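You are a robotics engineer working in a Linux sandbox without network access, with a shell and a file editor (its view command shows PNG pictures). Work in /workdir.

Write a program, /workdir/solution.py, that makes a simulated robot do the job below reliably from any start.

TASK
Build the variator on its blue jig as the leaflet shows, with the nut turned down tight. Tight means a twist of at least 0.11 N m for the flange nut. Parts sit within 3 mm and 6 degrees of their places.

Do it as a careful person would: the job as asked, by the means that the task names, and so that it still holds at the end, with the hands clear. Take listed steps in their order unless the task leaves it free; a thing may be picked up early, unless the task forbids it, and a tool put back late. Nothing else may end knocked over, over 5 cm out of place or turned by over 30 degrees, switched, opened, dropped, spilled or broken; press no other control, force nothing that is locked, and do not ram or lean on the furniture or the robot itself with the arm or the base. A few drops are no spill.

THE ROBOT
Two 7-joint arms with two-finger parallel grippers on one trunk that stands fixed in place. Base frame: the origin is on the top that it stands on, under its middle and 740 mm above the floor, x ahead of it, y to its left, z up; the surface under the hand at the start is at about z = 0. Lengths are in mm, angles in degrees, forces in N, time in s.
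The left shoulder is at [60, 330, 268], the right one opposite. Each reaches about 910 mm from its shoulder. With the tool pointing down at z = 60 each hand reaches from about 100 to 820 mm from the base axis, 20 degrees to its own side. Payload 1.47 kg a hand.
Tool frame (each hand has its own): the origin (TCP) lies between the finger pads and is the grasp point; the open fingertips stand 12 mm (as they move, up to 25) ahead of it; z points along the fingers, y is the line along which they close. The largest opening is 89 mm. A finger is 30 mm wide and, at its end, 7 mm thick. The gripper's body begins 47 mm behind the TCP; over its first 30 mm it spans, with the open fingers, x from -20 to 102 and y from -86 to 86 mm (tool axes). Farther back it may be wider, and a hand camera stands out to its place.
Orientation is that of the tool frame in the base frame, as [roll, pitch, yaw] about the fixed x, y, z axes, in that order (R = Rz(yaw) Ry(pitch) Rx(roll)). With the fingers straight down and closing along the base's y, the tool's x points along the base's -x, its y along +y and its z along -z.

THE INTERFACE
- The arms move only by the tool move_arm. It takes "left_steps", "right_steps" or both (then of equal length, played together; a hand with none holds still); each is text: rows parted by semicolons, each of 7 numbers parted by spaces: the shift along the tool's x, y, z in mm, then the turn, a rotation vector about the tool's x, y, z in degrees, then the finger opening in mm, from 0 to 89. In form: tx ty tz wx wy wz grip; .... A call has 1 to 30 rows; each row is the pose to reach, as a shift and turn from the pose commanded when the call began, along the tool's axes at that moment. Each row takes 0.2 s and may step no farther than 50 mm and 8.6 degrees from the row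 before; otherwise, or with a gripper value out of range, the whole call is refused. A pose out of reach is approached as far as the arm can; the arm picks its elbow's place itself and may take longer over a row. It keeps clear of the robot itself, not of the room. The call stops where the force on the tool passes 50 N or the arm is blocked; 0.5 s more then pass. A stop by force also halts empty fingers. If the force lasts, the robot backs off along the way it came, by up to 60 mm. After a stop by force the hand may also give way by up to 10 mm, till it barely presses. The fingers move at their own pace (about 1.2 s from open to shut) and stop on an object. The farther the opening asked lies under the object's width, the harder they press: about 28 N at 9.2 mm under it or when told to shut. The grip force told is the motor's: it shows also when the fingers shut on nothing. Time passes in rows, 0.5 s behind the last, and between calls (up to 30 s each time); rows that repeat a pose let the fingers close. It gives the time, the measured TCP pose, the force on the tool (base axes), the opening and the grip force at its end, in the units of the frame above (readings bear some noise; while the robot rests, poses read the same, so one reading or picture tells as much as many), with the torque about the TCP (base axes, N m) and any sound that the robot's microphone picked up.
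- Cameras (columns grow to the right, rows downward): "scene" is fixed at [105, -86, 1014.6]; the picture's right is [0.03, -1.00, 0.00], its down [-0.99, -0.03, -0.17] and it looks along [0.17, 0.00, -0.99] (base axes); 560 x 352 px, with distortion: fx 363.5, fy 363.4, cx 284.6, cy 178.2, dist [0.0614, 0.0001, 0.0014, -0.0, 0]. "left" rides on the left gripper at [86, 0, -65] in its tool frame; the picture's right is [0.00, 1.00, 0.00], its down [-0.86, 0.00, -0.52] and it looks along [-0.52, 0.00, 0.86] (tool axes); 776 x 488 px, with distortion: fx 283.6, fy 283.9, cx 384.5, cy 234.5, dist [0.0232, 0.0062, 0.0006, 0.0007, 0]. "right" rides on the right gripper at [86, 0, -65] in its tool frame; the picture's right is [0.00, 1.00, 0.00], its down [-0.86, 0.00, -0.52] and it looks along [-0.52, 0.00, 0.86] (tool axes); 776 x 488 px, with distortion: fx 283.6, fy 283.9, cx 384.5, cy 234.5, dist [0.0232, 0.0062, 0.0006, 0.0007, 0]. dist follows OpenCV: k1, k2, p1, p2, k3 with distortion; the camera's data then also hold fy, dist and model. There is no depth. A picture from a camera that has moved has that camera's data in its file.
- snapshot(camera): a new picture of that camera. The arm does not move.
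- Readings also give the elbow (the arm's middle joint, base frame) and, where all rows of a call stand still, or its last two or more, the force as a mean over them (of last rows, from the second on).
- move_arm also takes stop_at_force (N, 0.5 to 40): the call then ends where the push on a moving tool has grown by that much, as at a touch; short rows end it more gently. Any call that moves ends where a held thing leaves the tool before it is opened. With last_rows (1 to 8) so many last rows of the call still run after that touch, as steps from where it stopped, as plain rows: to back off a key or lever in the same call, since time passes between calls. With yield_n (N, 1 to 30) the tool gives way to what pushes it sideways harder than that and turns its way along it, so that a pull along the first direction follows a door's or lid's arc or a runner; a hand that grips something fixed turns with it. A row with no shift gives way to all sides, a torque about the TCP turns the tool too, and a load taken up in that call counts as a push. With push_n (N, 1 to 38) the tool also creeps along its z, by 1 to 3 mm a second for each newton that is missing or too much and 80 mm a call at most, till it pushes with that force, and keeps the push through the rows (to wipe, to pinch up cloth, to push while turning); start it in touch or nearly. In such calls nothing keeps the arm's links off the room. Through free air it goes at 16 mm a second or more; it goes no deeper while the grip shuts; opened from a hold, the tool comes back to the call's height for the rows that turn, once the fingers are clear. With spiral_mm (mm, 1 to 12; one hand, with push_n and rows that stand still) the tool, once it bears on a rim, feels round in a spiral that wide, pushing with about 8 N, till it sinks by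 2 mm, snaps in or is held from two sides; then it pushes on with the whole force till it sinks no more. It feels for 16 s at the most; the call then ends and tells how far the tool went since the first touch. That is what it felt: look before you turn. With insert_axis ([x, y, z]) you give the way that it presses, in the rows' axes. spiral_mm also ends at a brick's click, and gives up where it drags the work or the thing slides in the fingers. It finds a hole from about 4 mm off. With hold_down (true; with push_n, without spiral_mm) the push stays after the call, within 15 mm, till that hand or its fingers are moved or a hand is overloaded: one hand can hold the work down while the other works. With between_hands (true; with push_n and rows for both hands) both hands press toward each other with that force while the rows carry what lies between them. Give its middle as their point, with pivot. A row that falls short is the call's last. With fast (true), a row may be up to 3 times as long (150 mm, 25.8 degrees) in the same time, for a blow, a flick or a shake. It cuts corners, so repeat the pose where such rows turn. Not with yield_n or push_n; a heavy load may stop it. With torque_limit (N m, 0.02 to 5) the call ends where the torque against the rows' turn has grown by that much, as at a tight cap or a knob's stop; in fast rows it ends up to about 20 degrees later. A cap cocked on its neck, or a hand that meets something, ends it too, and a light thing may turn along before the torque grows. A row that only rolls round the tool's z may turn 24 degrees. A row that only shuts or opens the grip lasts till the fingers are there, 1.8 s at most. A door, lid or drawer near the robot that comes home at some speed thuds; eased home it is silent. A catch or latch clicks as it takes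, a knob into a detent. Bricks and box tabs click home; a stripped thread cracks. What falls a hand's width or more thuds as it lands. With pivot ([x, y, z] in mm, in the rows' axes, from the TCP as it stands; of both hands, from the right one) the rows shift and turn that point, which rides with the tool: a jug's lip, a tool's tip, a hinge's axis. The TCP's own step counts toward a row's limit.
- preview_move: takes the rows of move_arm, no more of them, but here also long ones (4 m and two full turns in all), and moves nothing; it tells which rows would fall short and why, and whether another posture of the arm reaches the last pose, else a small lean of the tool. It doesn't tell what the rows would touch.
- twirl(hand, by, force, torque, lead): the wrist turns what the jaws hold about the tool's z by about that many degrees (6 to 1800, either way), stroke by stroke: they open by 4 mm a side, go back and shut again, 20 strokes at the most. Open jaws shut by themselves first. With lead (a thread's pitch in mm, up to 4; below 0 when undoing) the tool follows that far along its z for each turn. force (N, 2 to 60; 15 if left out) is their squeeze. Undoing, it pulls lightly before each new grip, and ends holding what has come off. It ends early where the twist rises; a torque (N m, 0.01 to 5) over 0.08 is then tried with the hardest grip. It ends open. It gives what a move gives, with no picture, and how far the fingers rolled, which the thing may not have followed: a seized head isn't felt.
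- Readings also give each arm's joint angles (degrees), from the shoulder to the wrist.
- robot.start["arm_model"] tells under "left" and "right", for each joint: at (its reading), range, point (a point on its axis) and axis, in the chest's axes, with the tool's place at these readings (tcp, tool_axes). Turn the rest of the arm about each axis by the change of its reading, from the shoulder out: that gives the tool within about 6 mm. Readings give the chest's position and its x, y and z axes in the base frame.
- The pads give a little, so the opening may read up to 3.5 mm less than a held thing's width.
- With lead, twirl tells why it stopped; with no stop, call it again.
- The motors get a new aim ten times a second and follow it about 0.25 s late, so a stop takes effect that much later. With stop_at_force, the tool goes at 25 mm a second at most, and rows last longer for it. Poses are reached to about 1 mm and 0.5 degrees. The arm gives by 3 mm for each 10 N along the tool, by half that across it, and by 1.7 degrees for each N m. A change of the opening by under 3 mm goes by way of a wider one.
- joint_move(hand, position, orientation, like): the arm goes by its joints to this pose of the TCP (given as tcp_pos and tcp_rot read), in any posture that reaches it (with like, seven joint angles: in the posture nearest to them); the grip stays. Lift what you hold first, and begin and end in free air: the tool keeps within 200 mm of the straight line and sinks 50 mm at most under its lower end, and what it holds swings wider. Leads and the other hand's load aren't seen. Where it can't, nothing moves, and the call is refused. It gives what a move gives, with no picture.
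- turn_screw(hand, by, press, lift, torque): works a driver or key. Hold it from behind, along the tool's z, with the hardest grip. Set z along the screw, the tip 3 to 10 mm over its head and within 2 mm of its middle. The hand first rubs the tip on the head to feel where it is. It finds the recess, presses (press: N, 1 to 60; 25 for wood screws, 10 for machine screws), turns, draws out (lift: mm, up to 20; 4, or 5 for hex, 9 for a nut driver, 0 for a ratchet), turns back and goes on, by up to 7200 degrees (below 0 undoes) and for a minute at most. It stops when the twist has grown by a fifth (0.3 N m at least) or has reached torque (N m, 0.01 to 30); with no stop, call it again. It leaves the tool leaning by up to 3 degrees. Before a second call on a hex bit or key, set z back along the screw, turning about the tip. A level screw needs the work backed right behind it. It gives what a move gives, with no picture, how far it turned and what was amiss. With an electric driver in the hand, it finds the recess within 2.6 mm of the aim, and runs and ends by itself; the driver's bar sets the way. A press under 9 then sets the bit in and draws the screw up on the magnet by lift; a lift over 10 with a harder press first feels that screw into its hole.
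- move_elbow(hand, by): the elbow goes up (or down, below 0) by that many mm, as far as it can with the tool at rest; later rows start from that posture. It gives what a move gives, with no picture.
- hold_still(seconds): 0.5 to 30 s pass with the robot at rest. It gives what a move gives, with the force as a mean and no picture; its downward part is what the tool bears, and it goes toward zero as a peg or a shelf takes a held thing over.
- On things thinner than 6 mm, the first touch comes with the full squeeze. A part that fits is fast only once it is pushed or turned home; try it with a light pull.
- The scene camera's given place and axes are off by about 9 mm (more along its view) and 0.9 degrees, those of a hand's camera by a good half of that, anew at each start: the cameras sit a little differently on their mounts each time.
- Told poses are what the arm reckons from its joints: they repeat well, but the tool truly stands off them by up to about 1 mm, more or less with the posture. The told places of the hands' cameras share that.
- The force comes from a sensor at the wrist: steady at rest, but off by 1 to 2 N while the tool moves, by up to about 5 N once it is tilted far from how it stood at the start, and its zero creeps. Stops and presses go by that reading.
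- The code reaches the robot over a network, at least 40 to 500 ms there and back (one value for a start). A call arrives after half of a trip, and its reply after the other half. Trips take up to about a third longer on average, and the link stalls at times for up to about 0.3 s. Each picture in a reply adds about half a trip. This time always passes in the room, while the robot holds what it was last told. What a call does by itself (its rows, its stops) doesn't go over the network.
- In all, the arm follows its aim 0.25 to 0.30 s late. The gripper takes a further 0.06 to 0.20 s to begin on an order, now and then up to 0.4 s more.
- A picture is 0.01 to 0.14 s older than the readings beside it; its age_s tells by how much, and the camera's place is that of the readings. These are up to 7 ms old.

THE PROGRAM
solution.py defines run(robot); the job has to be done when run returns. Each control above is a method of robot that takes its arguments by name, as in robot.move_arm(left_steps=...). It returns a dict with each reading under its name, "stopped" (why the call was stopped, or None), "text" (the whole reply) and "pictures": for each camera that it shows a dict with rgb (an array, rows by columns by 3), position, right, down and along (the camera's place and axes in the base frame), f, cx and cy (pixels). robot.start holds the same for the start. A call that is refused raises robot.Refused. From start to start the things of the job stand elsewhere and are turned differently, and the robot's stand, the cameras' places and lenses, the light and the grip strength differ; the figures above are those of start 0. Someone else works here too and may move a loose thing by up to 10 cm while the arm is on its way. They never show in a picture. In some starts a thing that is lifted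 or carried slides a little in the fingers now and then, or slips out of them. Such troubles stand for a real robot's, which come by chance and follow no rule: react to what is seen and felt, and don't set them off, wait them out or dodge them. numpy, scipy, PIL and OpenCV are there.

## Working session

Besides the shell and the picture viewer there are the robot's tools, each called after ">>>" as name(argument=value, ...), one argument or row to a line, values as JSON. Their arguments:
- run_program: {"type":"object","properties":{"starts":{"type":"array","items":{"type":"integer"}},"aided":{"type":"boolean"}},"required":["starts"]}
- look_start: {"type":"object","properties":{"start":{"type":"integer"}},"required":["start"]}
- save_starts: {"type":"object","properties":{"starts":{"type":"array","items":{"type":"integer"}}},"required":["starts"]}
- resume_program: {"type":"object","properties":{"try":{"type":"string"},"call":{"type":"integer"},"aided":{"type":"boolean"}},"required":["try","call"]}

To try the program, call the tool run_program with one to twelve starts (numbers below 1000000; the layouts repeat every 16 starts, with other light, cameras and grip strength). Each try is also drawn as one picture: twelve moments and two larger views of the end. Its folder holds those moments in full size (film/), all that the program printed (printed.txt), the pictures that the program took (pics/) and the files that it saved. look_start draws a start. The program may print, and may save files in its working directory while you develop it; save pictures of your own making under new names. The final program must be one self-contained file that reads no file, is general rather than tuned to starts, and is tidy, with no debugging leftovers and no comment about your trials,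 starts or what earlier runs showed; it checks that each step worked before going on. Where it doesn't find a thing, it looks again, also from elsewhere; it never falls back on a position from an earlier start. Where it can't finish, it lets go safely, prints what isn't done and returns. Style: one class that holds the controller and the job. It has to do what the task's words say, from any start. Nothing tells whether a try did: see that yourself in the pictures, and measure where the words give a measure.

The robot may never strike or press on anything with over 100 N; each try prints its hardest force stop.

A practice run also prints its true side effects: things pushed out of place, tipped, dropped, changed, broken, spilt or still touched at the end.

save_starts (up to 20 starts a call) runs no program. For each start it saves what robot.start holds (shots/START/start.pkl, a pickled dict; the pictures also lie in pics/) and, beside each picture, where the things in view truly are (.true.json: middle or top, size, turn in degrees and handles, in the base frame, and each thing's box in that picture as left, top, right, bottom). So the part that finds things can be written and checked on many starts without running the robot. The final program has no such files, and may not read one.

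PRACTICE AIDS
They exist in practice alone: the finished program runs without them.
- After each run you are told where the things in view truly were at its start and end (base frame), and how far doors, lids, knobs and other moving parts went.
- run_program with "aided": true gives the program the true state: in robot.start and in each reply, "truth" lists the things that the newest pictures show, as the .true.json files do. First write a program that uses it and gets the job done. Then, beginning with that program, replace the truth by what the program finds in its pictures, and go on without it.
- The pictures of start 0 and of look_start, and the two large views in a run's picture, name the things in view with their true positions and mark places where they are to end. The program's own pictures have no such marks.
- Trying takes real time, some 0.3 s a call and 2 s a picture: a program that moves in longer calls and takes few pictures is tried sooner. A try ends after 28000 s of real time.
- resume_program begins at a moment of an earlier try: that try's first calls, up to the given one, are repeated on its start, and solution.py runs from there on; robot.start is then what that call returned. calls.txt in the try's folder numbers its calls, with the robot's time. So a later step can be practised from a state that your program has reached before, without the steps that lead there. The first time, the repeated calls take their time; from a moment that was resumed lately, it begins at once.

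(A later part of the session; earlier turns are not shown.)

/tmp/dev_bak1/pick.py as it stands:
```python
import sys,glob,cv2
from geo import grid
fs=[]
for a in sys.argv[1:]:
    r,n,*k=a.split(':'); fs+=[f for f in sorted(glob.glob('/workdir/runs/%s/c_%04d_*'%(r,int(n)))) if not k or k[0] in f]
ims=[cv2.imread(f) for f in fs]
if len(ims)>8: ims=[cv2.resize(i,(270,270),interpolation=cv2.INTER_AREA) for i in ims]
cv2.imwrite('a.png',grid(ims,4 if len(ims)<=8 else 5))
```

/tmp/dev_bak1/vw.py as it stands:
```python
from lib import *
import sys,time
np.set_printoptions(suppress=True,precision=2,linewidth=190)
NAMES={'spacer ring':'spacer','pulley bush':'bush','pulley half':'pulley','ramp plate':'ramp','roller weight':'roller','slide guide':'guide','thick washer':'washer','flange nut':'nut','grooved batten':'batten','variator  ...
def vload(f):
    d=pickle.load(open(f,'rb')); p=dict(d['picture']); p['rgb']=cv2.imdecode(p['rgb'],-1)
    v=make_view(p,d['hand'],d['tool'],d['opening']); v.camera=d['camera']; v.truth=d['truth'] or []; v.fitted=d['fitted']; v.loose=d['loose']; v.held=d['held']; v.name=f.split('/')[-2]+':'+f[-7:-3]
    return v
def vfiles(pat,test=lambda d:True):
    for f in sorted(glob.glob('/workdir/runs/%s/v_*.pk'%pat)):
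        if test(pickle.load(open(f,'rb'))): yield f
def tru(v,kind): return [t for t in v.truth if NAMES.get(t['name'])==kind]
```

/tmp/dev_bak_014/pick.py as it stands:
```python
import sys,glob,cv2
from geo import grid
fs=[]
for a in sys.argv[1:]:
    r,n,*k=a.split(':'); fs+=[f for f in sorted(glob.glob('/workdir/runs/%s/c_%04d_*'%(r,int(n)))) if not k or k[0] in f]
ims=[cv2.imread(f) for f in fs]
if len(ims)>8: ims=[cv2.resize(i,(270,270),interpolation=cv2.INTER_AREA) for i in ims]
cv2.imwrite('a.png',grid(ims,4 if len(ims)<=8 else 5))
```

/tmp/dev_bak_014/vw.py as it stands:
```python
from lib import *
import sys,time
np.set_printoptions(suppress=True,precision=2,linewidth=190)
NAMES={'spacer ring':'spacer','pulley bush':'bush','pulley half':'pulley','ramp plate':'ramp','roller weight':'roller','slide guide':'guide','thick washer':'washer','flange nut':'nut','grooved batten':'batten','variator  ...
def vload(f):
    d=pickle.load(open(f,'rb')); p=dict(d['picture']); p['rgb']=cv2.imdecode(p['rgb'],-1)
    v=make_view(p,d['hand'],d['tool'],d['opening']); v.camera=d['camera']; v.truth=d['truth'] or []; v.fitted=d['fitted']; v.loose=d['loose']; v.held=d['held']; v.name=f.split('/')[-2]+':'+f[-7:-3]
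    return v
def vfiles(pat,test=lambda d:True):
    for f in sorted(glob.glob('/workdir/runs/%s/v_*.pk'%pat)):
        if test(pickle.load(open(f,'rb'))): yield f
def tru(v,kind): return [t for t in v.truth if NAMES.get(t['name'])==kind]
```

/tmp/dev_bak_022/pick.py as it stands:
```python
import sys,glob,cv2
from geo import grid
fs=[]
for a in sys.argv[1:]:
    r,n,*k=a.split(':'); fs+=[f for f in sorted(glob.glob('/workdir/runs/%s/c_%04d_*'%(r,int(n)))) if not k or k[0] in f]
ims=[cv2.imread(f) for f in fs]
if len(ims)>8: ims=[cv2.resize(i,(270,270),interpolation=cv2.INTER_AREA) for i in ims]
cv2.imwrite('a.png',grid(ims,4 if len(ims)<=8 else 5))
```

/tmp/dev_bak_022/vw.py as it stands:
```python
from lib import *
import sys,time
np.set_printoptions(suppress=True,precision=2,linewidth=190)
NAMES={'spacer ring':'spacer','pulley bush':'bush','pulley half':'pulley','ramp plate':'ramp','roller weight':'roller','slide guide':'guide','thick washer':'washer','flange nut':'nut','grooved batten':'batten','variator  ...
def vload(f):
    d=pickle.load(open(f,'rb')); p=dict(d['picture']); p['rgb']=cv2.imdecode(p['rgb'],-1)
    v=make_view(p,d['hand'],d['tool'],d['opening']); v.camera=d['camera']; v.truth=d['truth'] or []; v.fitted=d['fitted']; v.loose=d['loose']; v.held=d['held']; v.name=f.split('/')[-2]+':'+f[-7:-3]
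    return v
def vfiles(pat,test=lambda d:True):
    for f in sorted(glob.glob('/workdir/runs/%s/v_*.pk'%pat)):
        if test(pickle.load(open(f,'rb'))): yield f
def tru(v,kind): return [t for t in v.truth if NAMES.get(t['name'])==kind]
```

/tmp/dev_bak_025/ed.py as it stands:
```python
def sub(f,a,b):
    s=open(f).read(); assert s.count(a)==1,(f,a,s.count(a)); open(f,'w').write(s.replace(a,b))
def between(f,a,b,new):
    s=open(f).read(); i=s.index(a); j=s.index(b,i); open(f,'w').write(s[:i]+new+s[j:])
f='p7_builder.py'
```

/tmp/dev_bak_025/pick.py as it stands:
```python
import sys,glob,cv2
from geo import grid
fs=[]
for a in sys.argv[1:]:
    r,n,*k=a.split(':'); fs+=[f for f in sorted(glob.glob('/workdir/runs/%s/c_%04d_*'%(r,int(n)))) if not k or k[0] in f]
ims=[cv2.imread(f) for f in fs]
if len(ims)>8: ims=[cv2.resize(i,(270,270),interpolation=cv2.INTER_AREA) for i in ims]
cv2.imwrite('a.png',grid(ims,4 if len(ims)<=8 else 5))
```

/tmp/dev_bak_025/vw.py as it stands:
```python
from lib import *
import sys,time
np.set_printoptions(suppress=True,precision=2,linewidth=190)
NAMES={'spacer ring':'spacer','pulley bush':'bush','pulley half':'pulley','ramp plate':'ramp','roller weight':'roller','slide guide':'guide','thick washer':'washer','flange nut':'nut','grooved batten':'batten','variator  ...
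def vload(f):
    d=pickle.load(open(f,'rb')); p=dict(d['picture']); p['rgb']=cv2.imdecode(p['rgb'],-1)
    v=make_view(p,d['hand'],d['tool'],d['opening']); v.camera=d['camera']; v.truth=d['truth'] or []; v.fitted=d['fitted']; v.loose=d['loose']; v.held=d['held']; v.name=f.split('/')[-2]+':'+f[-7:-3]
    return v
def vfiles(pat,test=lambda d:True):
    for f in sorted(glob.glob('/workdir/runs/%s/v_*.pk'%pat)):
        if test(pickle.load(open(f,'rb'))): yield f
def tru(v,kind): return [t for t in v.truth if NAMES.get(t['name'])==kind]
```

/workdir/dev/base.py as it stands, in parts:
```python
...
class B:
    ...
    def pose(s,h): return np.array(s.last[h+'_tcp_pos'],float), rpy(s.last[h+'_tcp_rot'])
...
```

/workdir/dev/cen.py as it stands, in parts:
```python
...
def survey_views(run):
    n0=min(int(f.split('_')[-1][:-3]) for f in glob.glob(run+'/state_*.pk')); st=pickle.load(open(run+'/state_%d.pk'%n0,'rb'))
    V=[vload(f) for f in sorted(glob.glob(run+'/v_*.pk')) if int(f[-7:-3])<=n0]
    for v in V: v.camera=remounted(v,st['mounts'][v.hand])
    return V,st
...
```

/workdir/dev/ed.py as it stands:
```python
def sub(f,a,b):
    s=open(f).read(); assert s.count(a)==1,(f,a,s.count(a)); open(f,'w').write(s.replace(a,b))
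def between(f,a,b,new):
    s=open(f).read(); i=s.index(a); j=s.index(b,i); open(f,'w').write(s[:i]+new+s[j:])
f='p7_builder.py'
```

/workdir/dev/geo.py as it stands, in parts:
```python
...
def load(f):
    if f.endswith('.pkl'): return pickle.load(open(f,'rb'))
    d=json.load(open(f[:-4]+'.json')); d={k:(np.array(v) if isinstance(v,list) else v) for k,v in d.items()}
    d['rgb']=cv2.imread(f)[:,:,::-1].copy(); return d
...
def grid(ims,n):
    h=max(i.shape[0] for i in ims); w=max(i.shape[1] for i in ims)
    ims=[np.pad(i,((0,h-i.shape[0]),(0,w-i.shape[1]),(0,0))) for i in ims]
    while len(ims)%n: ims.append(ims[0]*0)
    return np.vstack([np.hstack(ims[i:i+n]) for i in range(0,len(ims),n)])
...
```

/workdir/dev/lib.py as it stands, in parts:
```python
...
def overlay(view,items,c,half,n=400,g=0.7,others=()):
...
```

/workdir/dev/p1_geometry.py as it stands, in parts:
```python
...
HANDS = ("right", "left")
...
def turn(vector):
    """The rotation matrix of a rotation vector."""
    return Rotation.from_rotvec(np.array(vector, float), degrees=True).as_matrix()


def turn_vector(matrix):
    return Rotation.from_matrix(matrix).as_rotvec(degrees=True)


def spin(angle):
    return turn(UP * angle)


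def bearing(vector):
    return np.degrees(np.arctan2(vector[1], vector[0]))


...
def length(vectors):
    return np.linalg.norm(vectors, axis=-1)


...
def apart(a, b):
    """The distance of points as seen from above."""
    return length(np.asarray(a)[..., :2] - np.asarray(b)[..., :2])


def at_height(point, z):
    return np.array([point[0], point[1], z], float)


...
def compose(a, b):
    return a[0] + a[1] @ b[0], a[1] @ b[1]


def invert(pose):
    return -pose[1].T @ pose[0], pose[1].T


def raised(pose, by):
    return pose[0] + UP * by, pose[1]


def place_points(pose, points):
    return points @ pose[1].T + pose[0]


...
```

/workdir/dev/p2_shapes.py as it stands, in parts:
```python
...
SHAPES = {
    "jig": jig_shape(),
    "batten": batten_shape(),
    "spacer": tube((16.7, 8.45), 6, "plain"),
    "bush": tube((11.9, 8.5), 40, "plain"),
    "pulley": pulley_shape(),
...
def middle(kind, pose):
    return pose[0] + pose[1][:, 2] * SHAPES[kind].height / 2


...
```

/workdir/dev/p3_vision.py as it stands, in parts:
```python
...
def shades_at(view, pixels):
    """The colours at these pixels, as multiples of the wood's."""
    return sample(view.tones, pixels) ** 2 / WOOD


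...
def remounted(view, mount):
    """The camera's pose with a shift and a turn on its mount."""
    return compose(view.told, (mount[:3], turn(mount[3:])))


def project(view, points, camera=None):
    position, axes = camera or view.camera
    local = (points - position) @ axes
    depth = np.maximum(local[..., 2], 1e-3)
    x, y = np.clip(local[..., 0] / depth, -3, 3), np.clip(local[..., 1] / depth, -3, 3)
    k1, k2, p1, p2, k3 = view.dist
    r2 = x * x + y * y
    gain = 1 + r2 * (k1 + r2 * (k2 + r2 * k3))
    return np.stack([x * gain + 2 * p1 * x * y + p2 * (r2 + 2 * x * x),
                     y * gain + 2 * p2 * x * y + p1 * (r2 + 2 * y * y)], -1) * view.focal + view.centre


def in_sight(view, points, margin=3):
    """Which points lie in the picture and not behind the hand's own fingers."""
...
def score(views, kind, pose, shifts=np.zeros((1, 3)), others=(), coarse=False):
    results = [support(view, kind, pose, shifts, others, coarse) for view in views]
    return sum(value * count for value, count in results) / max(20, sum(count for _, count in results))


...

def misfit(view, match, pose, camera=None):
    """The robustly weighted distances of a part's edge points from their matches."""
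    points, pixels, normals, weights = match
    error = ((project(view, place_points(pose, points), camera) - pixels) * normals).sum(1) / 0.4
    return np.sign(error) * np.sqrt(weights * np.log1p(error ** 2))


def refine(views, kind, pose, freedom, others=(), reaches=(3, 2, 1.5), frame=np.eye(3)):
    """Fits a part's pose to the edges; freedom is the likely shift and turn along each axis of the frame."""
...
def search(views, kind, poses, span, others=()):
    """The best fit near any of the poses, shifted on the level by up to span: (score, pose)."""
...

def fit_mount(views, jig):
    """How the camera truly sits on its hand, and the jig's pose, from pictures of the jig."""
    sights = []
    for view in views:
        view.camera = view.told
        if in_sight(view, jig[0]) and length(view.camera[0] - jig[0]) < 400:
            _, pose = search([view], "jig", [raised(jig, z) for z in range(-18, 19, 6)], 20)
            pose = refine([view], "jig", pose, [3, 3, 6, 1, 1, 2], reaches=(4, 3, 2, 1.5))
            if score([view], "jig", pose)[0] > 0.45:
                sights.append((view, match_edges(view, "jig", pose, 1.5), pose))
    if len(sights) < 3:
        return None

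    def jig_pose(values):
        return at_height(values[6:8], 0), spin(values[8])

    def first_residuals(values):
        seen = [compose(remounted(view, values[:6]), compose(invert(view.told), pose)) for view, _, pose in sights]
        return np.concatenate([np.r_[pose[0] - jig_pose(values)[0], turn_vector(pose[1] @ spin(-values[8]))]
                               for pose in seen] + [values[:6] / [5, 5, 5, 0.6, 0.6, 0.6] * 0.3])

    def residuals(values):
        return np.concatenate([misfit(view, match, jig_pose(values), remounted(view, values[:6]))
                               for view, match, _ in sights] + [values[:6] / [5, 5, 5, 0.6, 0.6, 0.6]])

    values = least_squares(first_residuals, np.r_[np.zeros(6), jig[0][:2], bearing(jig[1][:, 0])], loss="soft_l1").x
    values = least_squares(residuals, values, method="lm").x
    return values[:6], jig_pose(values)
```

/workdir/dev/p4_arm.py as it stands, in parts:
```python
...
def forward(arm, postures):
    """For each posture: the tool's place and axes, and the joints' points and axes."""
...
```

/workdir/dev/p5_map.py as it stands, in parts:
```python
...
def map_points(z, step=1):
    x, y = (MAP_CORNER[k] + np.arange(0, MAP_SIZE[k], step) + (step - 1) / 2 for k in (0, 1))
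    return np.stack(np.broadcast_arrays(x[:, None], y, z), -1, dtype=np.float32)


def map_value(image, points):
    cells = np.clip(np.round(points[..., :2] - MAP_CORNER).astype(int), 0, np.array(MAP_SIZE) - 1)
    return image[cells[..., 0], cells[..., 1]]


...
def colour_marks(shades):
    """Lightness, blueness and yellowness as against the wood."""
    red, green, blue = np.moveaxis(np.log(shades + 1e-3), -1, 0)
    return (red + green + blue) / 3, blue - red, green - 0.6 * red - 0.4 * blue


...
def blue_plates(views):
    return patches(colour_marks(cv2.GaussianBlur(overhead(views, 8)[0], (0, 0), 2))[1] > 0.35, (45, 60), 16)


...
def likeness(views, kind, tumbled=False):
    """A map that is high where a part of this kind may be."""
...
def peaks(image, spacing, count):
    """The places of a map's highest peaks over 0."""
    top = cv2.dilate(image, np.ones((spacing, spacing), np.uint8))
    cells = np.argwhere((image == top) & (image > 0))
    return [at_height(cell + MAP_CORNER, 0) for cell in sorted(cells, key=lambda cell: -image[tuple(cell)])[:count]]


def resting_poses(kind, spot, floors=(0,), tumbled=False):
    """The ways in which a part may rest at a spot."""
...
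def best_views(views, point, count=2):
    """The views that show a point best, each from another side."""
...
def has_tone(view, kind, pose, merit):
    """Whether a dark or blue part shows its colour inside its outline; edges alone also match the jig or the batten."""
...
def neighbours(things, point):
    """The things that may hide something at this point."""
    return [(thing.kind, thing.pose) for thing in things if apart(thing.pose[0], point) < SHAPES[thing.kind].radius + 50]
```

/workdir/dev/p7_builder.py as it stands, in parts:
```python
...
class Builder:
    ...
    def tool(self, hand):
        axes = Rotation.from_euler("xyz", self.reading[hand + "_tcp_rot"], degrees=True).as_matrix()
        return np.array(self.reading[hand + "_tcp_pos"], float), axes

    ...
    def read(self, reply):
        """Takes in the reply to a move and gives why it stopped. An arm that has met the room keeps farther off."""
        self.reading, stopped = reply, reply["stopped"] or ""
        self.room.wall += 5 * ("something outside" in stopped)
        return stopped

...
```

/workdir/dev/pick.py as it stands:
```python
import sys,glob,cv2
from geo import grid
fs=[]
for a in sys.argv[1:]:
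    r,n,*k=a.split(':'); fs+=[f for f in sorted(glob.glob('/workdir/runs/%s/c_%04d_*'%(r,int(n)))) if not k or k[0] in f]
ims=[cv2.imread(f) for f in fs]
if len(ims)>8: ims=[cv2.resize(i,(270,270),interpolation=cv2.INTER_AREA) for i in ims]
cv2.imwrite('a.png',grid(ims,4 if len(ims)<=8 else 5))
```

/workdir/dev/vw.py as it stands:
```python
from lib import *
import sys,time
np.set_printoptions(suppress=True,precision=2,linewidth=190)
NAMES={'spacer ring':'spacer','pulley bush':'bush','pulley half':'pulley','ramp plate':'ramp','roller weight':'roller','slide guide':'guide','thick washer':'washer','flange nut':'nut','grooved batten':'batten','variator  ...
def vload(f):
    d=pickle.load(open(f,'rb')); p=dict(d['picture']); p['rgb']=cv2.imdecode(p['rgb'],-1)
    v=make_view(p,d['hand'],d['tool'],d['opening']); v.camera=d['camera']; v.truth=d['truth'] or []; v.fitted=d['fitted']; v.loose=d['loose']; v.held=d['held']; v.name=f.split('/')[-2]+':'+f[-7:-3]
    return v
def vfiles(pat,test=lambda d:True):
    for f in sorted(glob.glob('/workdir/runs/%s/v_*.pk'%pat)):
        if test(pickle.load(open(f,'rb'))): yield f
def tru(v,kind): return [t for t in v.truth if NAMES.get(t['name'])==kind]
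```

```bash
cd /workdir/dev; grep -n "twirl" ../runs/026_start37/calls.txt | cut -c1-400; sed -n '/^47[4-9] /,/^486/p' ../runs/026_start33/log.txt | cut -c1-150; sed -n 478,484p ../runs/026_start33/calls.txt | cut -c1-250; python pick.py 026_start44:48 026_start44:47 026_start37:327 026_start37:328 026_start37:338:seated 026_start37:342 026_start37:345 026_start46:420 026_start46:423
```

```text
405:405 821.9 s twirl
406:406 881.5 s twirl
407:407 906.0 s twirl
408:408 918.3 s twirl
474 751s mv right [144.87 -411.98 26.41] [-0.37 0.58 0.09] [-2.10 0.50 -2.40] 27.60 
475 752s mv right [138.23 -406.05 26.41] [-0.13 -0.45 0.09] [-2.10 0.40 -2.00] 27.60 
476 754s mv right [138.23 -406.05 26.41] [-0.13 -0.45 -0.01] [-2.00 0.40 -2.20] 19.20 
477 755s mv right [144.87 -411.98 46.41] [0.03 -0.32 -0.01] [-2.00 -0.10 -2.40] 19.20 
478 756s mv right [144.87 -411.98 121.26] [-0.17 0.18 -0.06] [-2.60 -0.10 -2.50] 19.20 
479 758s jm right [21 18 -56 140 9 97 138] [20 18 -56 140 9 97 138] None
480 760s jm right [15 10 -45 136 7 96 115] [14 10 -44 136 7 96 116] None
481 762s jm right [101 22 -61 83 18 65 119] [101 22 -62 82 19 66 119] None
482 763s JM right [104 29 -75 103 18 51 90] [102 22 -62 82 18 66 119] stopped (right hand): the held thing left the tool; the commanded pose is now th
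483 765s jm right [79 12 -28 109 -36 60 137] [78 12 -26 109 -36 60 137] None
484 767s jm right [57 3 6 136 -91 54 154] [57 2 5 137 -91 55 154] None
485 769s jm right [34 -7 40 164 -146 49 171] [36 -7 39 164 -145 49 171] None
485 769s LOST nut [186.42 -228.03 64.33] 7.10
486 770s mv right [259.30 39.30 121.26] [-0.20 -0.10 0.14] [2.30 -0.40 1.80] 26.00 
478 756.3 s move_arm
479 758.5 s joint_move
480 759.8 s joint_move
481 762.5 s joint_move
482 763.3 s joint_move
483 765.2 s joint_move
484 767.1 s joint_move
```

View /workdir/dev/a.png

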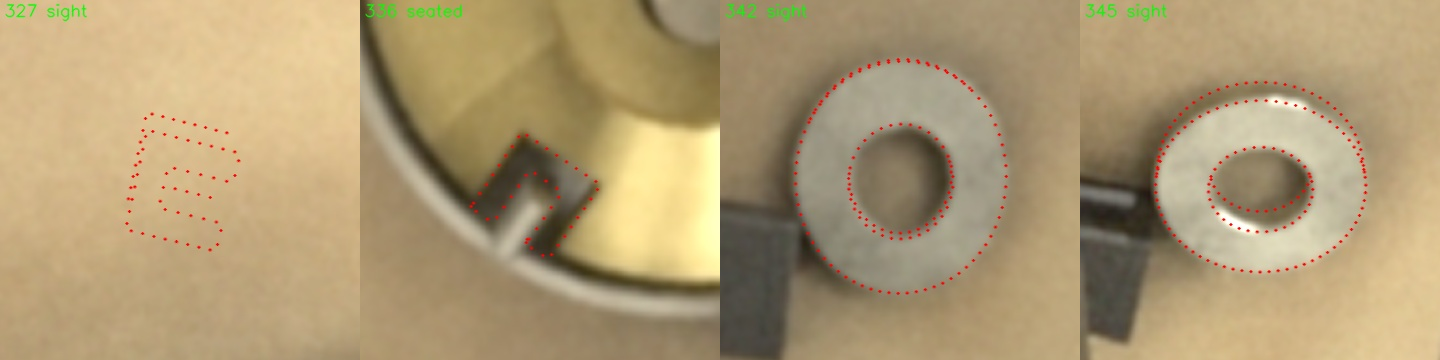

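```bash
cd /workdir/dev; grep "base \|hold \|sight" ../runs/026_start46/log.txt | awk '/base/' | cut -c1-100 | awk '{print $1,$4,$5,$6,$7,$NF}' | tr '\n' ';'; grep PLAN ../runs/026_start46/log.txt | awk '{print $1,$4,$6}' | tr '\n' ';'; echo; for r in ../runs/02[56]*; do echo -n "${r##*/}: "; grep twirl $r/log.txt | awk '{printf "%s/%s ", $7,$8}'; echo; done; python - <<'E'
from vw import *
import re
st=pickle.load(open(sorted(glob.glob('/workdir/runs/026_start46/state_*'))[0],'rb')); print(st['mounts'], st['fitted'][0].pose[0])
D=[]
for run in glob.glob('/workdir/runs/026_start4[23]'):
    T={int(l.split()[0]):float(l.split()[1]) for l in open(run+'/calls.txt') if l[0].isdigit()}
    last={}
    for l in open(run+'/log.txt'):
        if ' jm ' in l:
            n=int(l.split()[0]); h=l.split()[3]; q=np.array(re.findall(r'\[([^\]]*)\]',l)[1].split(),float)
            if h in last and last[h][0]==n-1:
                arm=st['arms'][h]; p=forward(arm,np.array([last[h][1],q]))[0]; D.append([T[n]-T[n-1],abs(q-last[h][1]).max(),abs(q-last[h][1])[:4].max(),length(p[1]-p[0])])
            last[h]=n,q
D=np.array(D); print(D[np.argsort(D[:,1])][::2].T.round(1))
E
python pick.py 026_start44:43 026_start44:46 026_start46:416:base 026_start46:422
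```

```text
76 jig [299.85 -47.84 -2.04] 0.79;96 jig [299.17 -47.65 -3.15] 0.84;136 jig [299.91 -44.76 -0.46] 0.73;158 pulley [299.79 -44.46 22.25] 0.68;165 pulley [300.02 -44.41 22.35] 0.81;180 pulley [299.88 -44.68 22.43] 0.72;187 pulley [300.20 -44.75 22.68] 0.82;202 pulley [301.04 -46.95 20.61] 0.59;209 pulley [300.63 -46.84 19.36] 0.81;223 pulley [300.27 -46.86 18.74] 0.63;230 pulley [300.40 -46.82 18.90] 0.81;249 pulley [300.53 -46.82 18.99] 0.66;256 pulley [300.58 -46.96 19.19] 0.78;269 pulley [300.40 -46.90 19.34] 0.69;276 pulley [300.07 -47.05 18.86] 0.85;292 pulley [299.16 -44.95 20.89] 0.75;299 pulley [299.35 -45.47 21.20] 0.52;312 pulley [299.47 -45.05 22.33] 0.87;312 ramp [299.48 -44.97 43.76] 0.79;321 pulley [299.67 -44.93 22.34] 0.79;335 pulley [299.71 -48.15 19.62] 0.86;335 ramp [300.42 -47.56 42.02] 0.82;350 pulley [299.73 -48.41 19.30] 0.78;363 pulley [301.78 -47.11 19.24] 0.84;363 ramp [302.41 -47.24 40.73] 0.79;383 pulley [302.61 -47.28 19.23] 0.83;383 ramp [301.64 -47.16 41.07] 0.74;403 pulley [302.77 -47.13 19.45] 0.82;403 ramp [301.81 -46.83 41.21] 0.76;416 pulley [302.99 -46.55 19.16] 0.72;461 ramp [300.09 -47.67 40.75] 0.71;481 ramp [299.88 -47.61 40.67] 0.64;40 roller right;44 roller ;45 roller right;63 spacer right;83 bush right;103 pulley left;123 pulley left;143 roller left;165 roller left;187 roller right;209 roller right;230 roller right;256 roller right;276 ramp left;299 guide left;321 guide right;350 guide right;416 washer right;432 washer right;448 washer right;468 nut right;
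025_start33: 
025_start34: 5.20/1070.00 2.10/900.00 1.70/168.00 1.60/1.00 
025_start35: 3.00/1040.00 -0.30/900.00 -1.30/231.00 -1.30/1.00 
025_start36: 
025_start37: 
025_start41: 4.20/1040.00 -0.80/1080.00 -1.50/41.00 -1.60/2.00 
025_start6: 4.20/1090.00 1.20/900.00 0.10/183.00 0.00/1.00 
025_start7: 4.60/1070.00 0.00/1070.00 -0.40/37.00 -0.60/1.00 
026_start33: 
026_start36: 3.90/1040.00 -0.10/910.00 -1.20/212.00 -1.30/1.00 
026_start37: 5.10/1110.00 3.80/900.00 4.10/132.00 4.00/1.00 
026_start42: 3.70/1050.00 0.20/900.00 -0.80/224.00 -0.80/1.00 
026_start43: 4.20/1070.00 0.30/940.00 -0.40/133.00 -0.60/1.00 
026_start44: 
026_start45: 5.50/1070.00 2.30/900.00 1.50/205.00 1.40/1.00 
026_start46: 4.80/1040.00 1.60/900.00 -0.20/233.00 -0.40/1.00 
{'right': array([ 1.9 ,  2.91,  0.81,  0.16, -0.4 , -0.12]), 'left': array([-2.36, -4.77,  7.28,  0.44, -0.52,  0.14])} [299.17 -47.65  -3.15]
[[  1.8   1.6   1.8   1.8   2.1   2.2   1.9   2.    2.2   2.3   2.1   2.5   2.8   2.5   2.7   2.9   2.9   2.6   2.9]
 [ 37.   46.   51.   52.   54.   57.   59.   63.   63.   68.   70.   75.   86.   89.   90.   95.   96.   97.   98. ]
 [  5.   28.    9.    6.    7.   40.    9.   16.   16.   19.   14.   26.   14.   10.   10.   14.    9.   11.   10. ]
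 [ 20.4 130.8  56.5  62.1  56.4 339.7  58.3  59.8  65.6 116.7 120.1 150.6  51.2  58.4  62.5  63.2  40.1  32.6  49.2]]
```

View /workdir/dev/a.png

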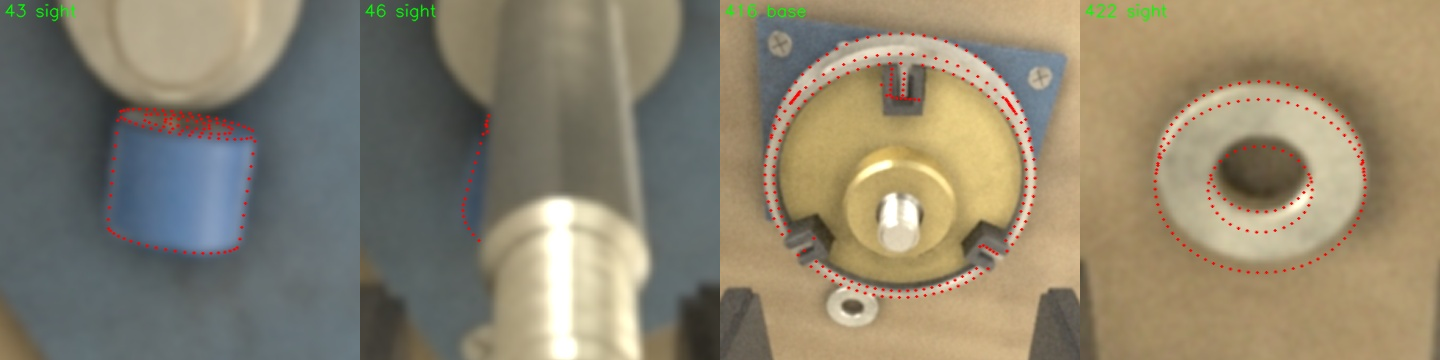

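```bash
cd /workdir/dev; cat > t40.py <<'E'
from cen import *
run='/workdir/runs/'+sys.argv[1]
V,st=survey_views(run); print(st['mounts'])
V+=[vload(f) for f in sorted(glob.glob(run+'/v_*.pk'))[len(V):len(V)+14]]
jig=(np.array([300,-45,0.]),np.eye(3))
for v in V:
    if in_sight(v,jig[0]) and length(v.camera[0]-jig[0])<400:
        o=[(t.kind,t.pose) for t in v.fitted[1:]]
        _,p=search([v],'jig',[raised(jig,z) for z in range(-6,7,3)],6,o); p=refine([v],'jig',p,[3,3,6,1,1,2],o,reaches=(4,3,2,1.5))
        print(v.name,v.hand,v.tool[0],'%.0f'%bearing(-v.tool[1][:,0]),p[0],turn_vector(p[1]),score([v],'jig',p,others=o))
E
python t40.py 026_start46; grep -n " mv " ../runs/026_start46/log.txt | sed -n 14,26p | cut -c1-140
```

```text
{'right': array([ 1.9 ,  2.91,  0.81,  0.16, -0.4 , -0.12]), 'left': array([-2.36, -4.77,  7.28,  0.44, -0.52,  0.14])}
026_start46:0007 right [ 364.  -219.7  214.7] 180 [299.74 -44.63  -1.62] [ 0.1   0.32 -0.17] [0.81]
026_start46:0010 right [330.3 -83.7 215.3] 90 [300.01 -45.04  -3.02] [-0.02  0.44 -0.33] [0.81]
026_start46:0014 right [ 235.  -181.9  214.9] -10 [300.92 -45.12  -1.23] [ 0.24  0.29 -0.24] [0.79]
026_start46:0018 right [299.7 -47.4 134.5] 110 [299.67 -45.12  -2.98] [-0.07  0.43 -0.34] [0.82]
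026_start46:0020 right [300.4 -47.8 135. ] -130 [299.58 -47.34  -2.75] [ 0.15  0.27 -0.32] [0.84]
026_start46:0022 right [300.1 -47.8 135.2] -10 [301.79 -47.13  -2.78] [-0.02  0.44 -0.43] [0.81]
026_start46:0026 left [329.7 153.3 214.7] -90 [299.6  -45.02   0.38] [-0.04 -0.38  0.01] [0.77]
026_start46:0028 left [364.   99.6 215. ] -180 [300.24 -44.58   0.22] [ 0.03 -0.12 -0.05] [0.77]
026_start46:0030 left [330.1 -46.2 214.8] -90 [299.91 -44.81   0.06] [ 0.1   0.18 -0.05] [0.79]
026_start46:0034 left [235.2 131.7 215.1] 10 [299.92 -44.49   0.12] [0.23 0.16 0.04] [0.76]
026_start46:0036 left [301.1 -47.5 134.8] 3 [299.99 -44.64  -0.07] [-0.05  0.04 -0.08] [0.82]
026_start46:0038 left [301.2 -47.4 135. ] 123 [300.05 -44.56  -0.27] [-0.1   0.06 -0.03] [0.82]
026_start46:0040 left [300.9 -46.8 134.9] -117 [300.16 -44.74   0.13] [-0.04 -0.07 -0.02] [0.81]
026_start46:0044 right [278.5 -58.2 122.3] -145 [299.76 -47.78  -3.45] [-0.01  0.27 -0.39] [0.79]
026_start46:0048 right [290.5 -67.4 120.5] -131 [299.65 -48.03  -3.06] [ 0.04  0.24 -0.43] [0.83]
026_start46:0051 right [330.7 -22.1  79.7] -133 [299.78 -48.21  -2.95] [-0.13  0.38 -0.51] [0.78]
026_start46:0069 right [ 281.2 -203.8   59.6] -170 [299.84 -46.22  -2.39] [ 0.06  0.05 -0.59] [0.86]
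026_start46:0076 right [257.2 -86.4 121.6] -135 [299.49 -47.96  -2.91] [-0.01  0.36 -0.37] [0.81]
026_start46:0083 right [263.6 -81.2 120.4] -135 [299.58 -48.31  -3.15] [-0.08  0.42 -0.41] [0.68]
026_start46:0086 right [269.   91.  120.3] -165 [299.08 -47.8   -3.51] [-0.16  0.19 -0.32] [0.75]
026_start46:0089 right [327.6 103.   93.3] -160 [298.54 -48.77  -3.49] [-0.37  0.29 -0.2 ] [0.78]
026_start46:0096 right [256.7 -90.  144.6] -136 [299.1  -47.68  -3.23] [-0.07  0.5  -0.34] [0.86]
026_start46:0103 right [262.7 -81.8 120.1] -135 [299.26 -47.98  -3.34] [-0.04  0.33 -0.34] [0.79]
026_start46:0108 left [ 95.5 117.1 123.5] -118 [300.95 -47.5   -1.89] [-0.43 -0.13 -0.15] [0.8]
026_start46:0111 left [123.2 170.3  89.3] -117 [301.33 -47.83  -0.9 ] [-0.51 -0.66  0.47] [0.82]
026_start46:0126 left [376.6  88.2 120.3] -165 [298.93 -46.44  -1.33] [-0.7  -0.34  0.36] [0.82]
51:61 150s mv right [413.42 -145.50 26.80] [-0.32 0.20 -0.00] [-0.20 -0.30 -0.20] 26.30 
52:62 151s mv right [413.42 -145.50 46.80] [-0.42 0.20 -0.30] [0.20 -0.20 -0.30] 26.30 
53:63 153s mv right [413.42 -145.50 120.50] [0.18 0.00 -0.20] [-0.50 -0.50 -0.10] 26.30 
55:64 156s mv right [413.42 -145.50 120.50] [0.18 0.00 -0.20] [-0.20 -0.40 -0.10] 43.10 
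58:67 162s mv right [281.67 -203.64 120.50] [0.23 0.54 -0.20] [-0.60 -0.10 -0.20] 43.10 
59:68 165s mv right [281.67 -203.64 59.50] [-0.47 -0.16 0.10] [0.00 -0.20 0.00] 43.10 
61:70 167s mv right [283.73 -204.45 59.00] [0.17 -0.35 -0.50] [-0.10 -0.50 -0.10] 43.10 
62:71 169s mv right [283.73 -204.45 25.34] [-0.43 0.05 0.26] [-0.20 -0.70 -0.50] 43.70 
63:72 171s mv right [283.73 -204.45 25.34] [-0.23 0.25 0.56] [-0.20 0.10 0.30] 33.30 
64:73 172s mv right [283.73 -204.45 45.34] [-0.43 0.45 -0.44] [-0.40 -0.40 -0.60] 33.30 
65:74 174s mv right [283.73 -204.45 121.40] [-0.43 -0.35 -0.20] [-0.20 -0.30 -0.90] 33.30 
69:77 178s mv right [299.42 -46.48 121.40] [0.38 0.28 -0.40] [-0.20 -0.30 -0.10] 33.30 
70:78 182s mv right [299.42 -46.48 41.00] [0.98 0.28 -0.00] [0.10 -0.40 0.70] 33.30 stopped in row 3 (right hand): the force on the tool cha
```

```bash
cd /workdir/dev; cat > t41.py <<'E'
from cen import *
run='/workdir/runs/'+sys.argv[1]
V,st=survey_views(run); V=[v for v in V if v.hand=='right']
for v in V: v.camera=v.told
jig=blue_plates(V[:4])[0]; print(jig[0],bearing(jig[1][:,0]))
for v in V:
    if in_sight(v,jig[0]) and length(v.camera[0]-jig[0])<400:
        _,p=search([v],'jig',[raised(jig,z) for z in range(-18,19,6)],20); p=refine([v],'jig',p,[3,3,6,1,1,2],reaches=(4,3,2,1.5))
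        print(v.name,v.hand,p[0],turn_vector(p[1]),score([v],'jig',p))
print(fit_mount(V,jig))
E
python t41.py 026_start46
```

```text
[300.  -47.5   0. ] 0.0
026_start46:0007 right [301.94 -44.93  -2.53] [-0.33  0.49 -0.18] [0.81]
026_start46:0010 right [299.75 -47.22  -2.53] [ 0.14  0.85 -0.33] [0.81]
026_start46:0014 right [298.85 -44.47   0.07] [ 0.62  0.07 -0.25] [0.79]
026_start46:0018 right [300.76 -47.21  -3.55] [-0.05  0.86 -0.24] [0.82]
026_start46:0020 right [300.84 -45.35  -3.33] [-0.23  0.06 -0.22] [0.84]
026_start46:0022 right [299.44 -47.02  -3.35] [ 0.34  0.22 -0.33] [0.81]
(array([ 1.9 ,  2.91,  0.81,  0.16, -0.4 , -0.12]), (array([300.55, -46.32,   0.  ]), array([[ 1.  ,  0.01,  0.  ],
       [-0.01,  1.  ,  0.  ],
       [ 0.  ,  0.  ,  1.  ]])))
```

```bash
cd /workdir/dev; cat >> t41.py <<'E'
import lib
_ls=lib.least_squares
def ls(f,x,**k):
    r=_ls(f,x,**k)
    if len(x)==9: print('LS',r.x,r.cost,r.nfev,r.message); print(r.fun[:42].reshape(-1,6)) if 'loss' in k else 0
    return r
lib.least_squares=ls
fit_mount(V,jig)
E
python t41.py 026_start46 | tail -12
```

```text
(array([ 1.9 ,  2.91,  0.81,  0.16, -0.4 , -0.12]), (array([300.55, -46.32,   0.  ]), array([[ 1.  ,  0.01,  0.  ],
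       [-0.01,  1.  ,  0.  ],
       [ 0.  ,  0.  ,  1.  ]])))
LS [  1.9    3.76  -1.86   0.31  -0.4   -0.16 300.26 -45.88  -0.28] 3.5747661441517087 11 Both `ftol` and `xtol` termination conditions are satisfied.
[[ 0.12  1.24  0.93  0.1   0.18  0.13]
 [-0.22  0.08 -0.48 -0.17  0.42 -0.02]
 [-0.13  0.88  1.23  0.25  0.45  0.07]
 [-0.16 -0.34 -0.48 -0.2   0.35 -0.03]
 [ 0.05 -0.52 -0.24  0.28  0.18 -0.02]
 [ 0.34 -1.09 -0.28 -0.02  0.6  -0.13]
 [ 0.11  0.23 -0.11  0.16 -0.2  -0.08]]
LS [  1.9    2.91   0.81   0.16  -0.4   -0.12 300.55 -46.32  -0.32] 1037.5648604302269 49 `ftol` termination condition is satisfied.
```

```bash
cd /workdir/dev; cat > t42.py <<'E'
from cen import *
data=[]
for run in (sorted(glob.glob('/workdir/runs/02[256]_*')))[int(sys.argv[1])::2]:
    V,st=survey_views(run); s=int(run.split('start')[1])%16
    J={0:(300,-145),1:(300,-145),5:(300,-145),6:(250,-94),7:(250,5),13:(250,5)}.get(s,(300,-45))
    jig=(np.array([*J,0.]),np.eye(3))
    later=[vload(f) for f in sorted(glob.glob(run+'/v_*.pk'))[len(V):len(V)+22]]
    for hand in HANDS:
        cal=[];test=[]
        for v in V+later:
            if v.hand==hand and in_sight(v,jig[0]) and length(v.camera[0]-jig[0])<(400 if any(v is w for w in V) else 260) and len(v.fitted)<4:
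                o=[(t.kind,t.pose) for t in v.fitted[1:]]
                if v.held: o.append((v.held.kind,compose(v.tool,v.held.hold)))
                _,p=search([v],'jig',[raised(jig,z) for z in range(-3,4,3)],5,o); p=refine([v],'jig',p,[3,3,6,1,1,2],o,reaches=(4,3,2,1.5))
                if score([v],'jig',p,others=o)[0]>.6:
                    (cal if any(v is w for w in V) else test).append((v.told,compose(invert(v.camera),p)))
        data.append((run[-11:],hand,J,st['mounts'][hand],cal,test))
pickle.dump(data,open('caldata%s.pk'%sys.argv[1],'wb'))
E
export OMP_NUM_THREADS=1; python t42.py 0 & python t42.py 1; wait; cat > t43.py <<'E'
from vw import *
D=pickle.load(open('caldata0.pk','rb'))+pickle.load(open('caldata1.pk','rb'))
def seen(t,rel,m): return compose(compose(t,(m[:3],turn(m[3:]))),rel)
def stage1(cal,J,sp=1,sa=1,pw=.3,far=0):
    def res(v):
        out=[]
        for t,rel in cal:
            p=seen(t,rel,v[:6]); w=(220/length(rel[0]))**far
            out.append(w*np.r_[(p[0]-at_height(v[6:8],0))/sp,turn_vector(p[1]@spin(-v[8]))/sa])
        return np.concatenate(out+[v[:6]/[5,5,5,.6,.6,.6]*pw])
    return least_squares(res,np.r_[np.zeros(6),J,0],loss='soft_l1').x[:6]
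def ev(name,fn):
    E=[];W=[]
    for run,hand,J,m0,cal,test in D:
        if not test: continue
        m=fn(cal,J,m0); e=np.array([seen(t,r,m)[0]-[*J,0] for t,r in test]); E.append(e); W.append((length(np.median(e,0)),run,hand))
    E=np.vstack(E); print(name,'rms',np.sqrt((E**2).mean(0)),'mean z %.2f'%E[:,2].mean(),'p95',np.percentile(abs(E),95,axis=0),['%.1f %s'%w[:2] for w in sorted(W)[-3:]])
ev('old',lambda c,J,m:m)
for a in ((1,1,.3,0),(.6,.25,1,0),(.6,.25,1,1),(.6,.25,1,2),(.6,.15,1,1),(.6,.5,1,1)): ev(str(a),lambda c,J,m:stage1(c,J,*a))
E
python t43.py
```

```text
old rms [0.67 0.88 0.85] mean z -0.46 p95 [1.33 1.59 1.67] ['1.7 022_start18', '1.9 /025_start7', '4.4 026_start46']
(1, 1, 0.3, 0) rms [0.65 0.75 0.44] mean z -0.27 p95 [1.28 1.48 0.82] ['1.5 /025_start6', '1.8 022_start18', '2.3 026_start46']
(0.6, 0.25, 1, 0) rms [0.64 0.74 0.48] mean z -0.32 p95 [1.26 1.52 0.84] ['1.6 /025_start6', '1.7 022_start18', '2.2 026_start46']
(0.6, 0.25, 1, 1) rms [0.65 0.75 0.45] mean z -0.29 p95 [1.27 1.53 0.83] ['1.6 /025_start6', '1.7 022_start18', '2.2 026_start46']
(0.6, 0.25, 1, 2) rms [0.66 0.77 0.43] mean z -0.27 p95 [1.25 1.54 0.73] ['1.5 /025_start6', '1.7 022_start18', '2.2 026_start46']
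(0.6, 0.15, 1, 1) rms [0.65 0.75 0.46] mean z -0.31 p95 [1.26 1.54 0.8 ] ['1.6 /025_start6', '1.7 022_start18', '2.2 026_start46']
(0.6, 0.5, 1, 1) rms [0.65 0.75 0.42] mean z -0.25 p95 [1.25 1.52 0.75] ['1.5 /025_start6', '1.7 022_start18', '2.2 026_start46']
```

```bash
cd /workdir/dev; python - <<'E'
from ed import *
g='p3_vision.py'
s=open(g).read(); i=s.index('def fit_mount')
open(g,'w').write(s[:i]+'''def fit_mount(views, jig):
    """How the camera truly sits on its hand, and the jig's pose, from pictures of the jig."""
    sights = []
    for view in views:
        view.camera = view.told
        if in_sight(view, jig[0]) and length(view.camera[0] - jig[0]) < 400:
            _, pose = search([view], "jig", [raised(jig, z) for z in range(-18, 19, 6)], 20)
            pose = refine([view], "jig", pose, [3, 3, 6, 1, 1, 2], reaches=(4, 3, 2, 1.5))
            if score([view], "jig", pose)[0] > 0.45:
                sights.append((view, compose(invert(view.told), pose)))
    if len(sights) < 3:
        return None

    def residuals(values):
        errors = [values[:6] / [5, 5, 5, 0.6, 0.6, 0.6]]
        for view, relative in sights:
            place, axes = compose(remounted(view, values[:6]), relative)
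            error = np.r_[place - at_height(values[6:8], 0), turn_vector(axes @ spin(-values[8]))]
            errors.append(error * 400 / length(relative[0]))
        return np.concatenate(errors)

    values = least_squares(residuals, np.r_[np.zeros(6), jig[0][:2], bearing(jig[1][:, 0])], loss="soft_l1").x
    return values[:6], (at_height(values[6:8], 0), spin(values[8]))


''')
sub(g,'''def misfit(view, match, pose, camera=None):''','''def misfit(view, match, pose):''')
sub(g,'place_points(pose, points), camera) - pixels','place_points(pose, points)) - pixels')
sub(g,'''def project(view, points, camera=None):
    position, axes = camera or view.camera''','''def project(view, points):
    position, axes = view.camera''')
E
ls ../runs/026_start37/v_03[23]*; cat > t44.py <<'E'
from vw import *
run='026_start37'
st=pickle.load(open('/workdir/runs/%s/state_324.pk'%run,'rb')); room=st['room']
c=np.array([150,-128,6.]); ims=[]
V=[vload('/workdir/runs/%s/v_%04d.pk'%(run,n)) for n in (327,331,334)]
known=V[-1].fitted+room.battens+V[-1].loose
for views in (V[:1],V[1:]):
    f=likeness(views,'guide',True)*room.table
    print([(s[:2],round(float(map_value(f,s)),2)) for s in peaks(f*(apart(map_points(0),np.array([215,-136,0]))<200),9,12)], map_value(f,c))
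    near=best_views(views,c)
    m,p=search(near,'guide',resting_poses('guide',c,(0,),True),6,neighbours(known,c)); print(m,middle('guide',p),p[1][:,2],p[1][:,0],[has_tone(v,'guide',p,m) for v in near])
    for v in near:
        inner = 0.7 * place_points(p, SHAPES['guide'].edges[:, :3]) + 0.3 * middle('guide', p); print(colour_marks(np.median(shades_at(v, project(v, inner)[None])[0],0)))
    ims+=[overlay(v,[('guide',p)],c,40,360) for v in near]
cv2.imwrite('a.png',grid(ims,4)[:,:,::-1])
E
python t44.py
```

```text
../runs/026_start37/v_0324.pk
../runs/026_start37/v_0327.pk
../runs/026_start37/v_0331.pk
../runs/026_start37/v_0334.pk
../runs/026_start37/v_0336.pk
../runs/026_start37/v_0338.pk
[(array([ 129., -253.]), 1.23), (array([237.,  44.]), 1.22), (array([ 154., -167.]), 1.21), (array([ 359., -183.]), 1.18), (array([ 139., -217.]), 1.15), (array([199., -32.]), 1.14), (array([ 159., -152.]), 1.06), (array([ 352., -106.]), 1.04), (array([ 124., -273.]), 1.0), (array([194., -47.]), 0.96), (array([214.,   8.]), 0.95), (array([ 164., -137.]), 0.91)] -0.0Traceback (most recent call last):
  File "/workdir/dev/t44.py", line 11, in <module>
    m,p=search(near,'guide',resting_poses('guide',c,(0,),True),6,neighbours(known,c)); print(m,middle('guide',p),p[1][:,2],p[1][:,0],[has_tone(v,'guide',p,m) for v in near])
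        ~~~~~~^^^^^^^^^^^^^^^^^^^^^^^^^^^^^^^^^^^^^^^^^^^^^^^^^^^^^^^^^^^^^^^^^^^^^^^
  File "/workdir/dev/p3_vision.py", line 165, in search
    step = 1.5 * min(length(view.camera[0] - poses[0][0]) for view in views) / views[0].focal[0]
                 ~~~^^^^^^^^^^^^^^^^^^^^^^^^^^^^^^^^^^^^^^^^^^^^^^^^^^^^^^^^
ValueError: min() iterable argument is empty
```

View /workdir/dev/a.png

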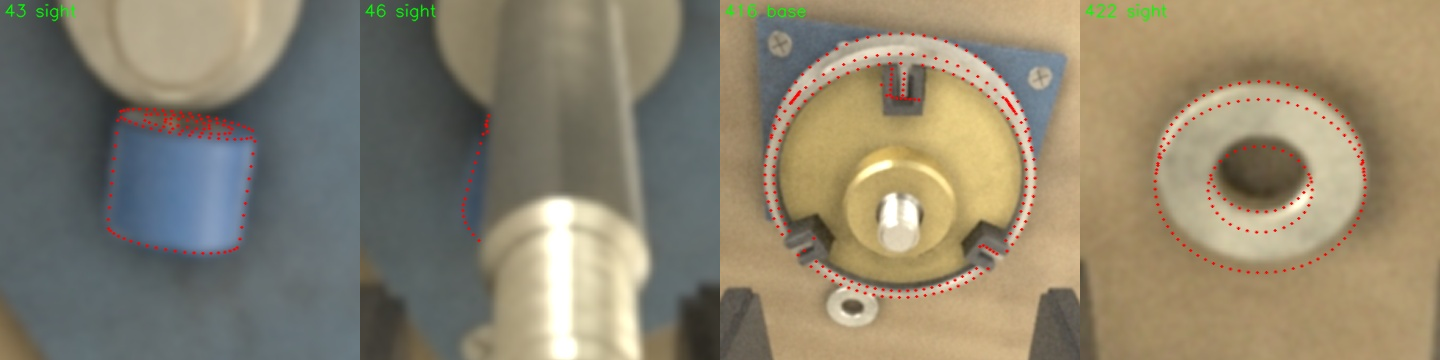

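```bash
cd /workdir/dev; sed -i 's/for views in (V\[:1\],V\[1:\]):/for views in (V[1:],):/' t44.py; cat >> t44.py <<'E'
im=[(np.clip((v.tones*np.float32(.001))**2/160,0,1)**.7*255).astype(np.uint8) for v in V]
for k,v in enumerate(V):
    P=map_points(0,6).reshape(-1,3); 
    for u,w in project(v,P[in_sight(v,P)]).astype(int): im[k][w,u]=(255,0,0)
    cv2.circle(im[k],tuple(project(v,c).astype(int)),15,(0,255,0))
cv2.imwrite('a.png',np.vstack([np.hstack(im[:2]),np.hstack([im[2],cv2.resize(np.hstack((ims+ims)[:2]),(776,488))])])[:,:,::-1])
E
python t44.py
```

```text
[(array([106.,  26.]), 1.05), (array([86.,  1.]), 1.03), (array([ 318., -302.]), 0.71), (array([ 409., -184.]), 0.68), (array([ 340., -275.]), 0.66), (array([321., -98.]), 0.58), (array([ 34., -65.]), 0.54), (array([ 394., -206.]), 0.53), (array([ 154., -121.]), 0.48), (array([ 21., -88.]), 0.44), (array([ 260., -136.]), 0.43), (array([ 330., -170.]), 0.37)] 0.3881442
0.5094881948354162 [ 149.72 -124.33    6.  ] [ 0.11 -0.99  0.  ] [0.99 0.11 0.  ] [np.True_]
(np.float32(-0.59513193), np.float32(0.3809397), np.float32(-0.016755685))
```

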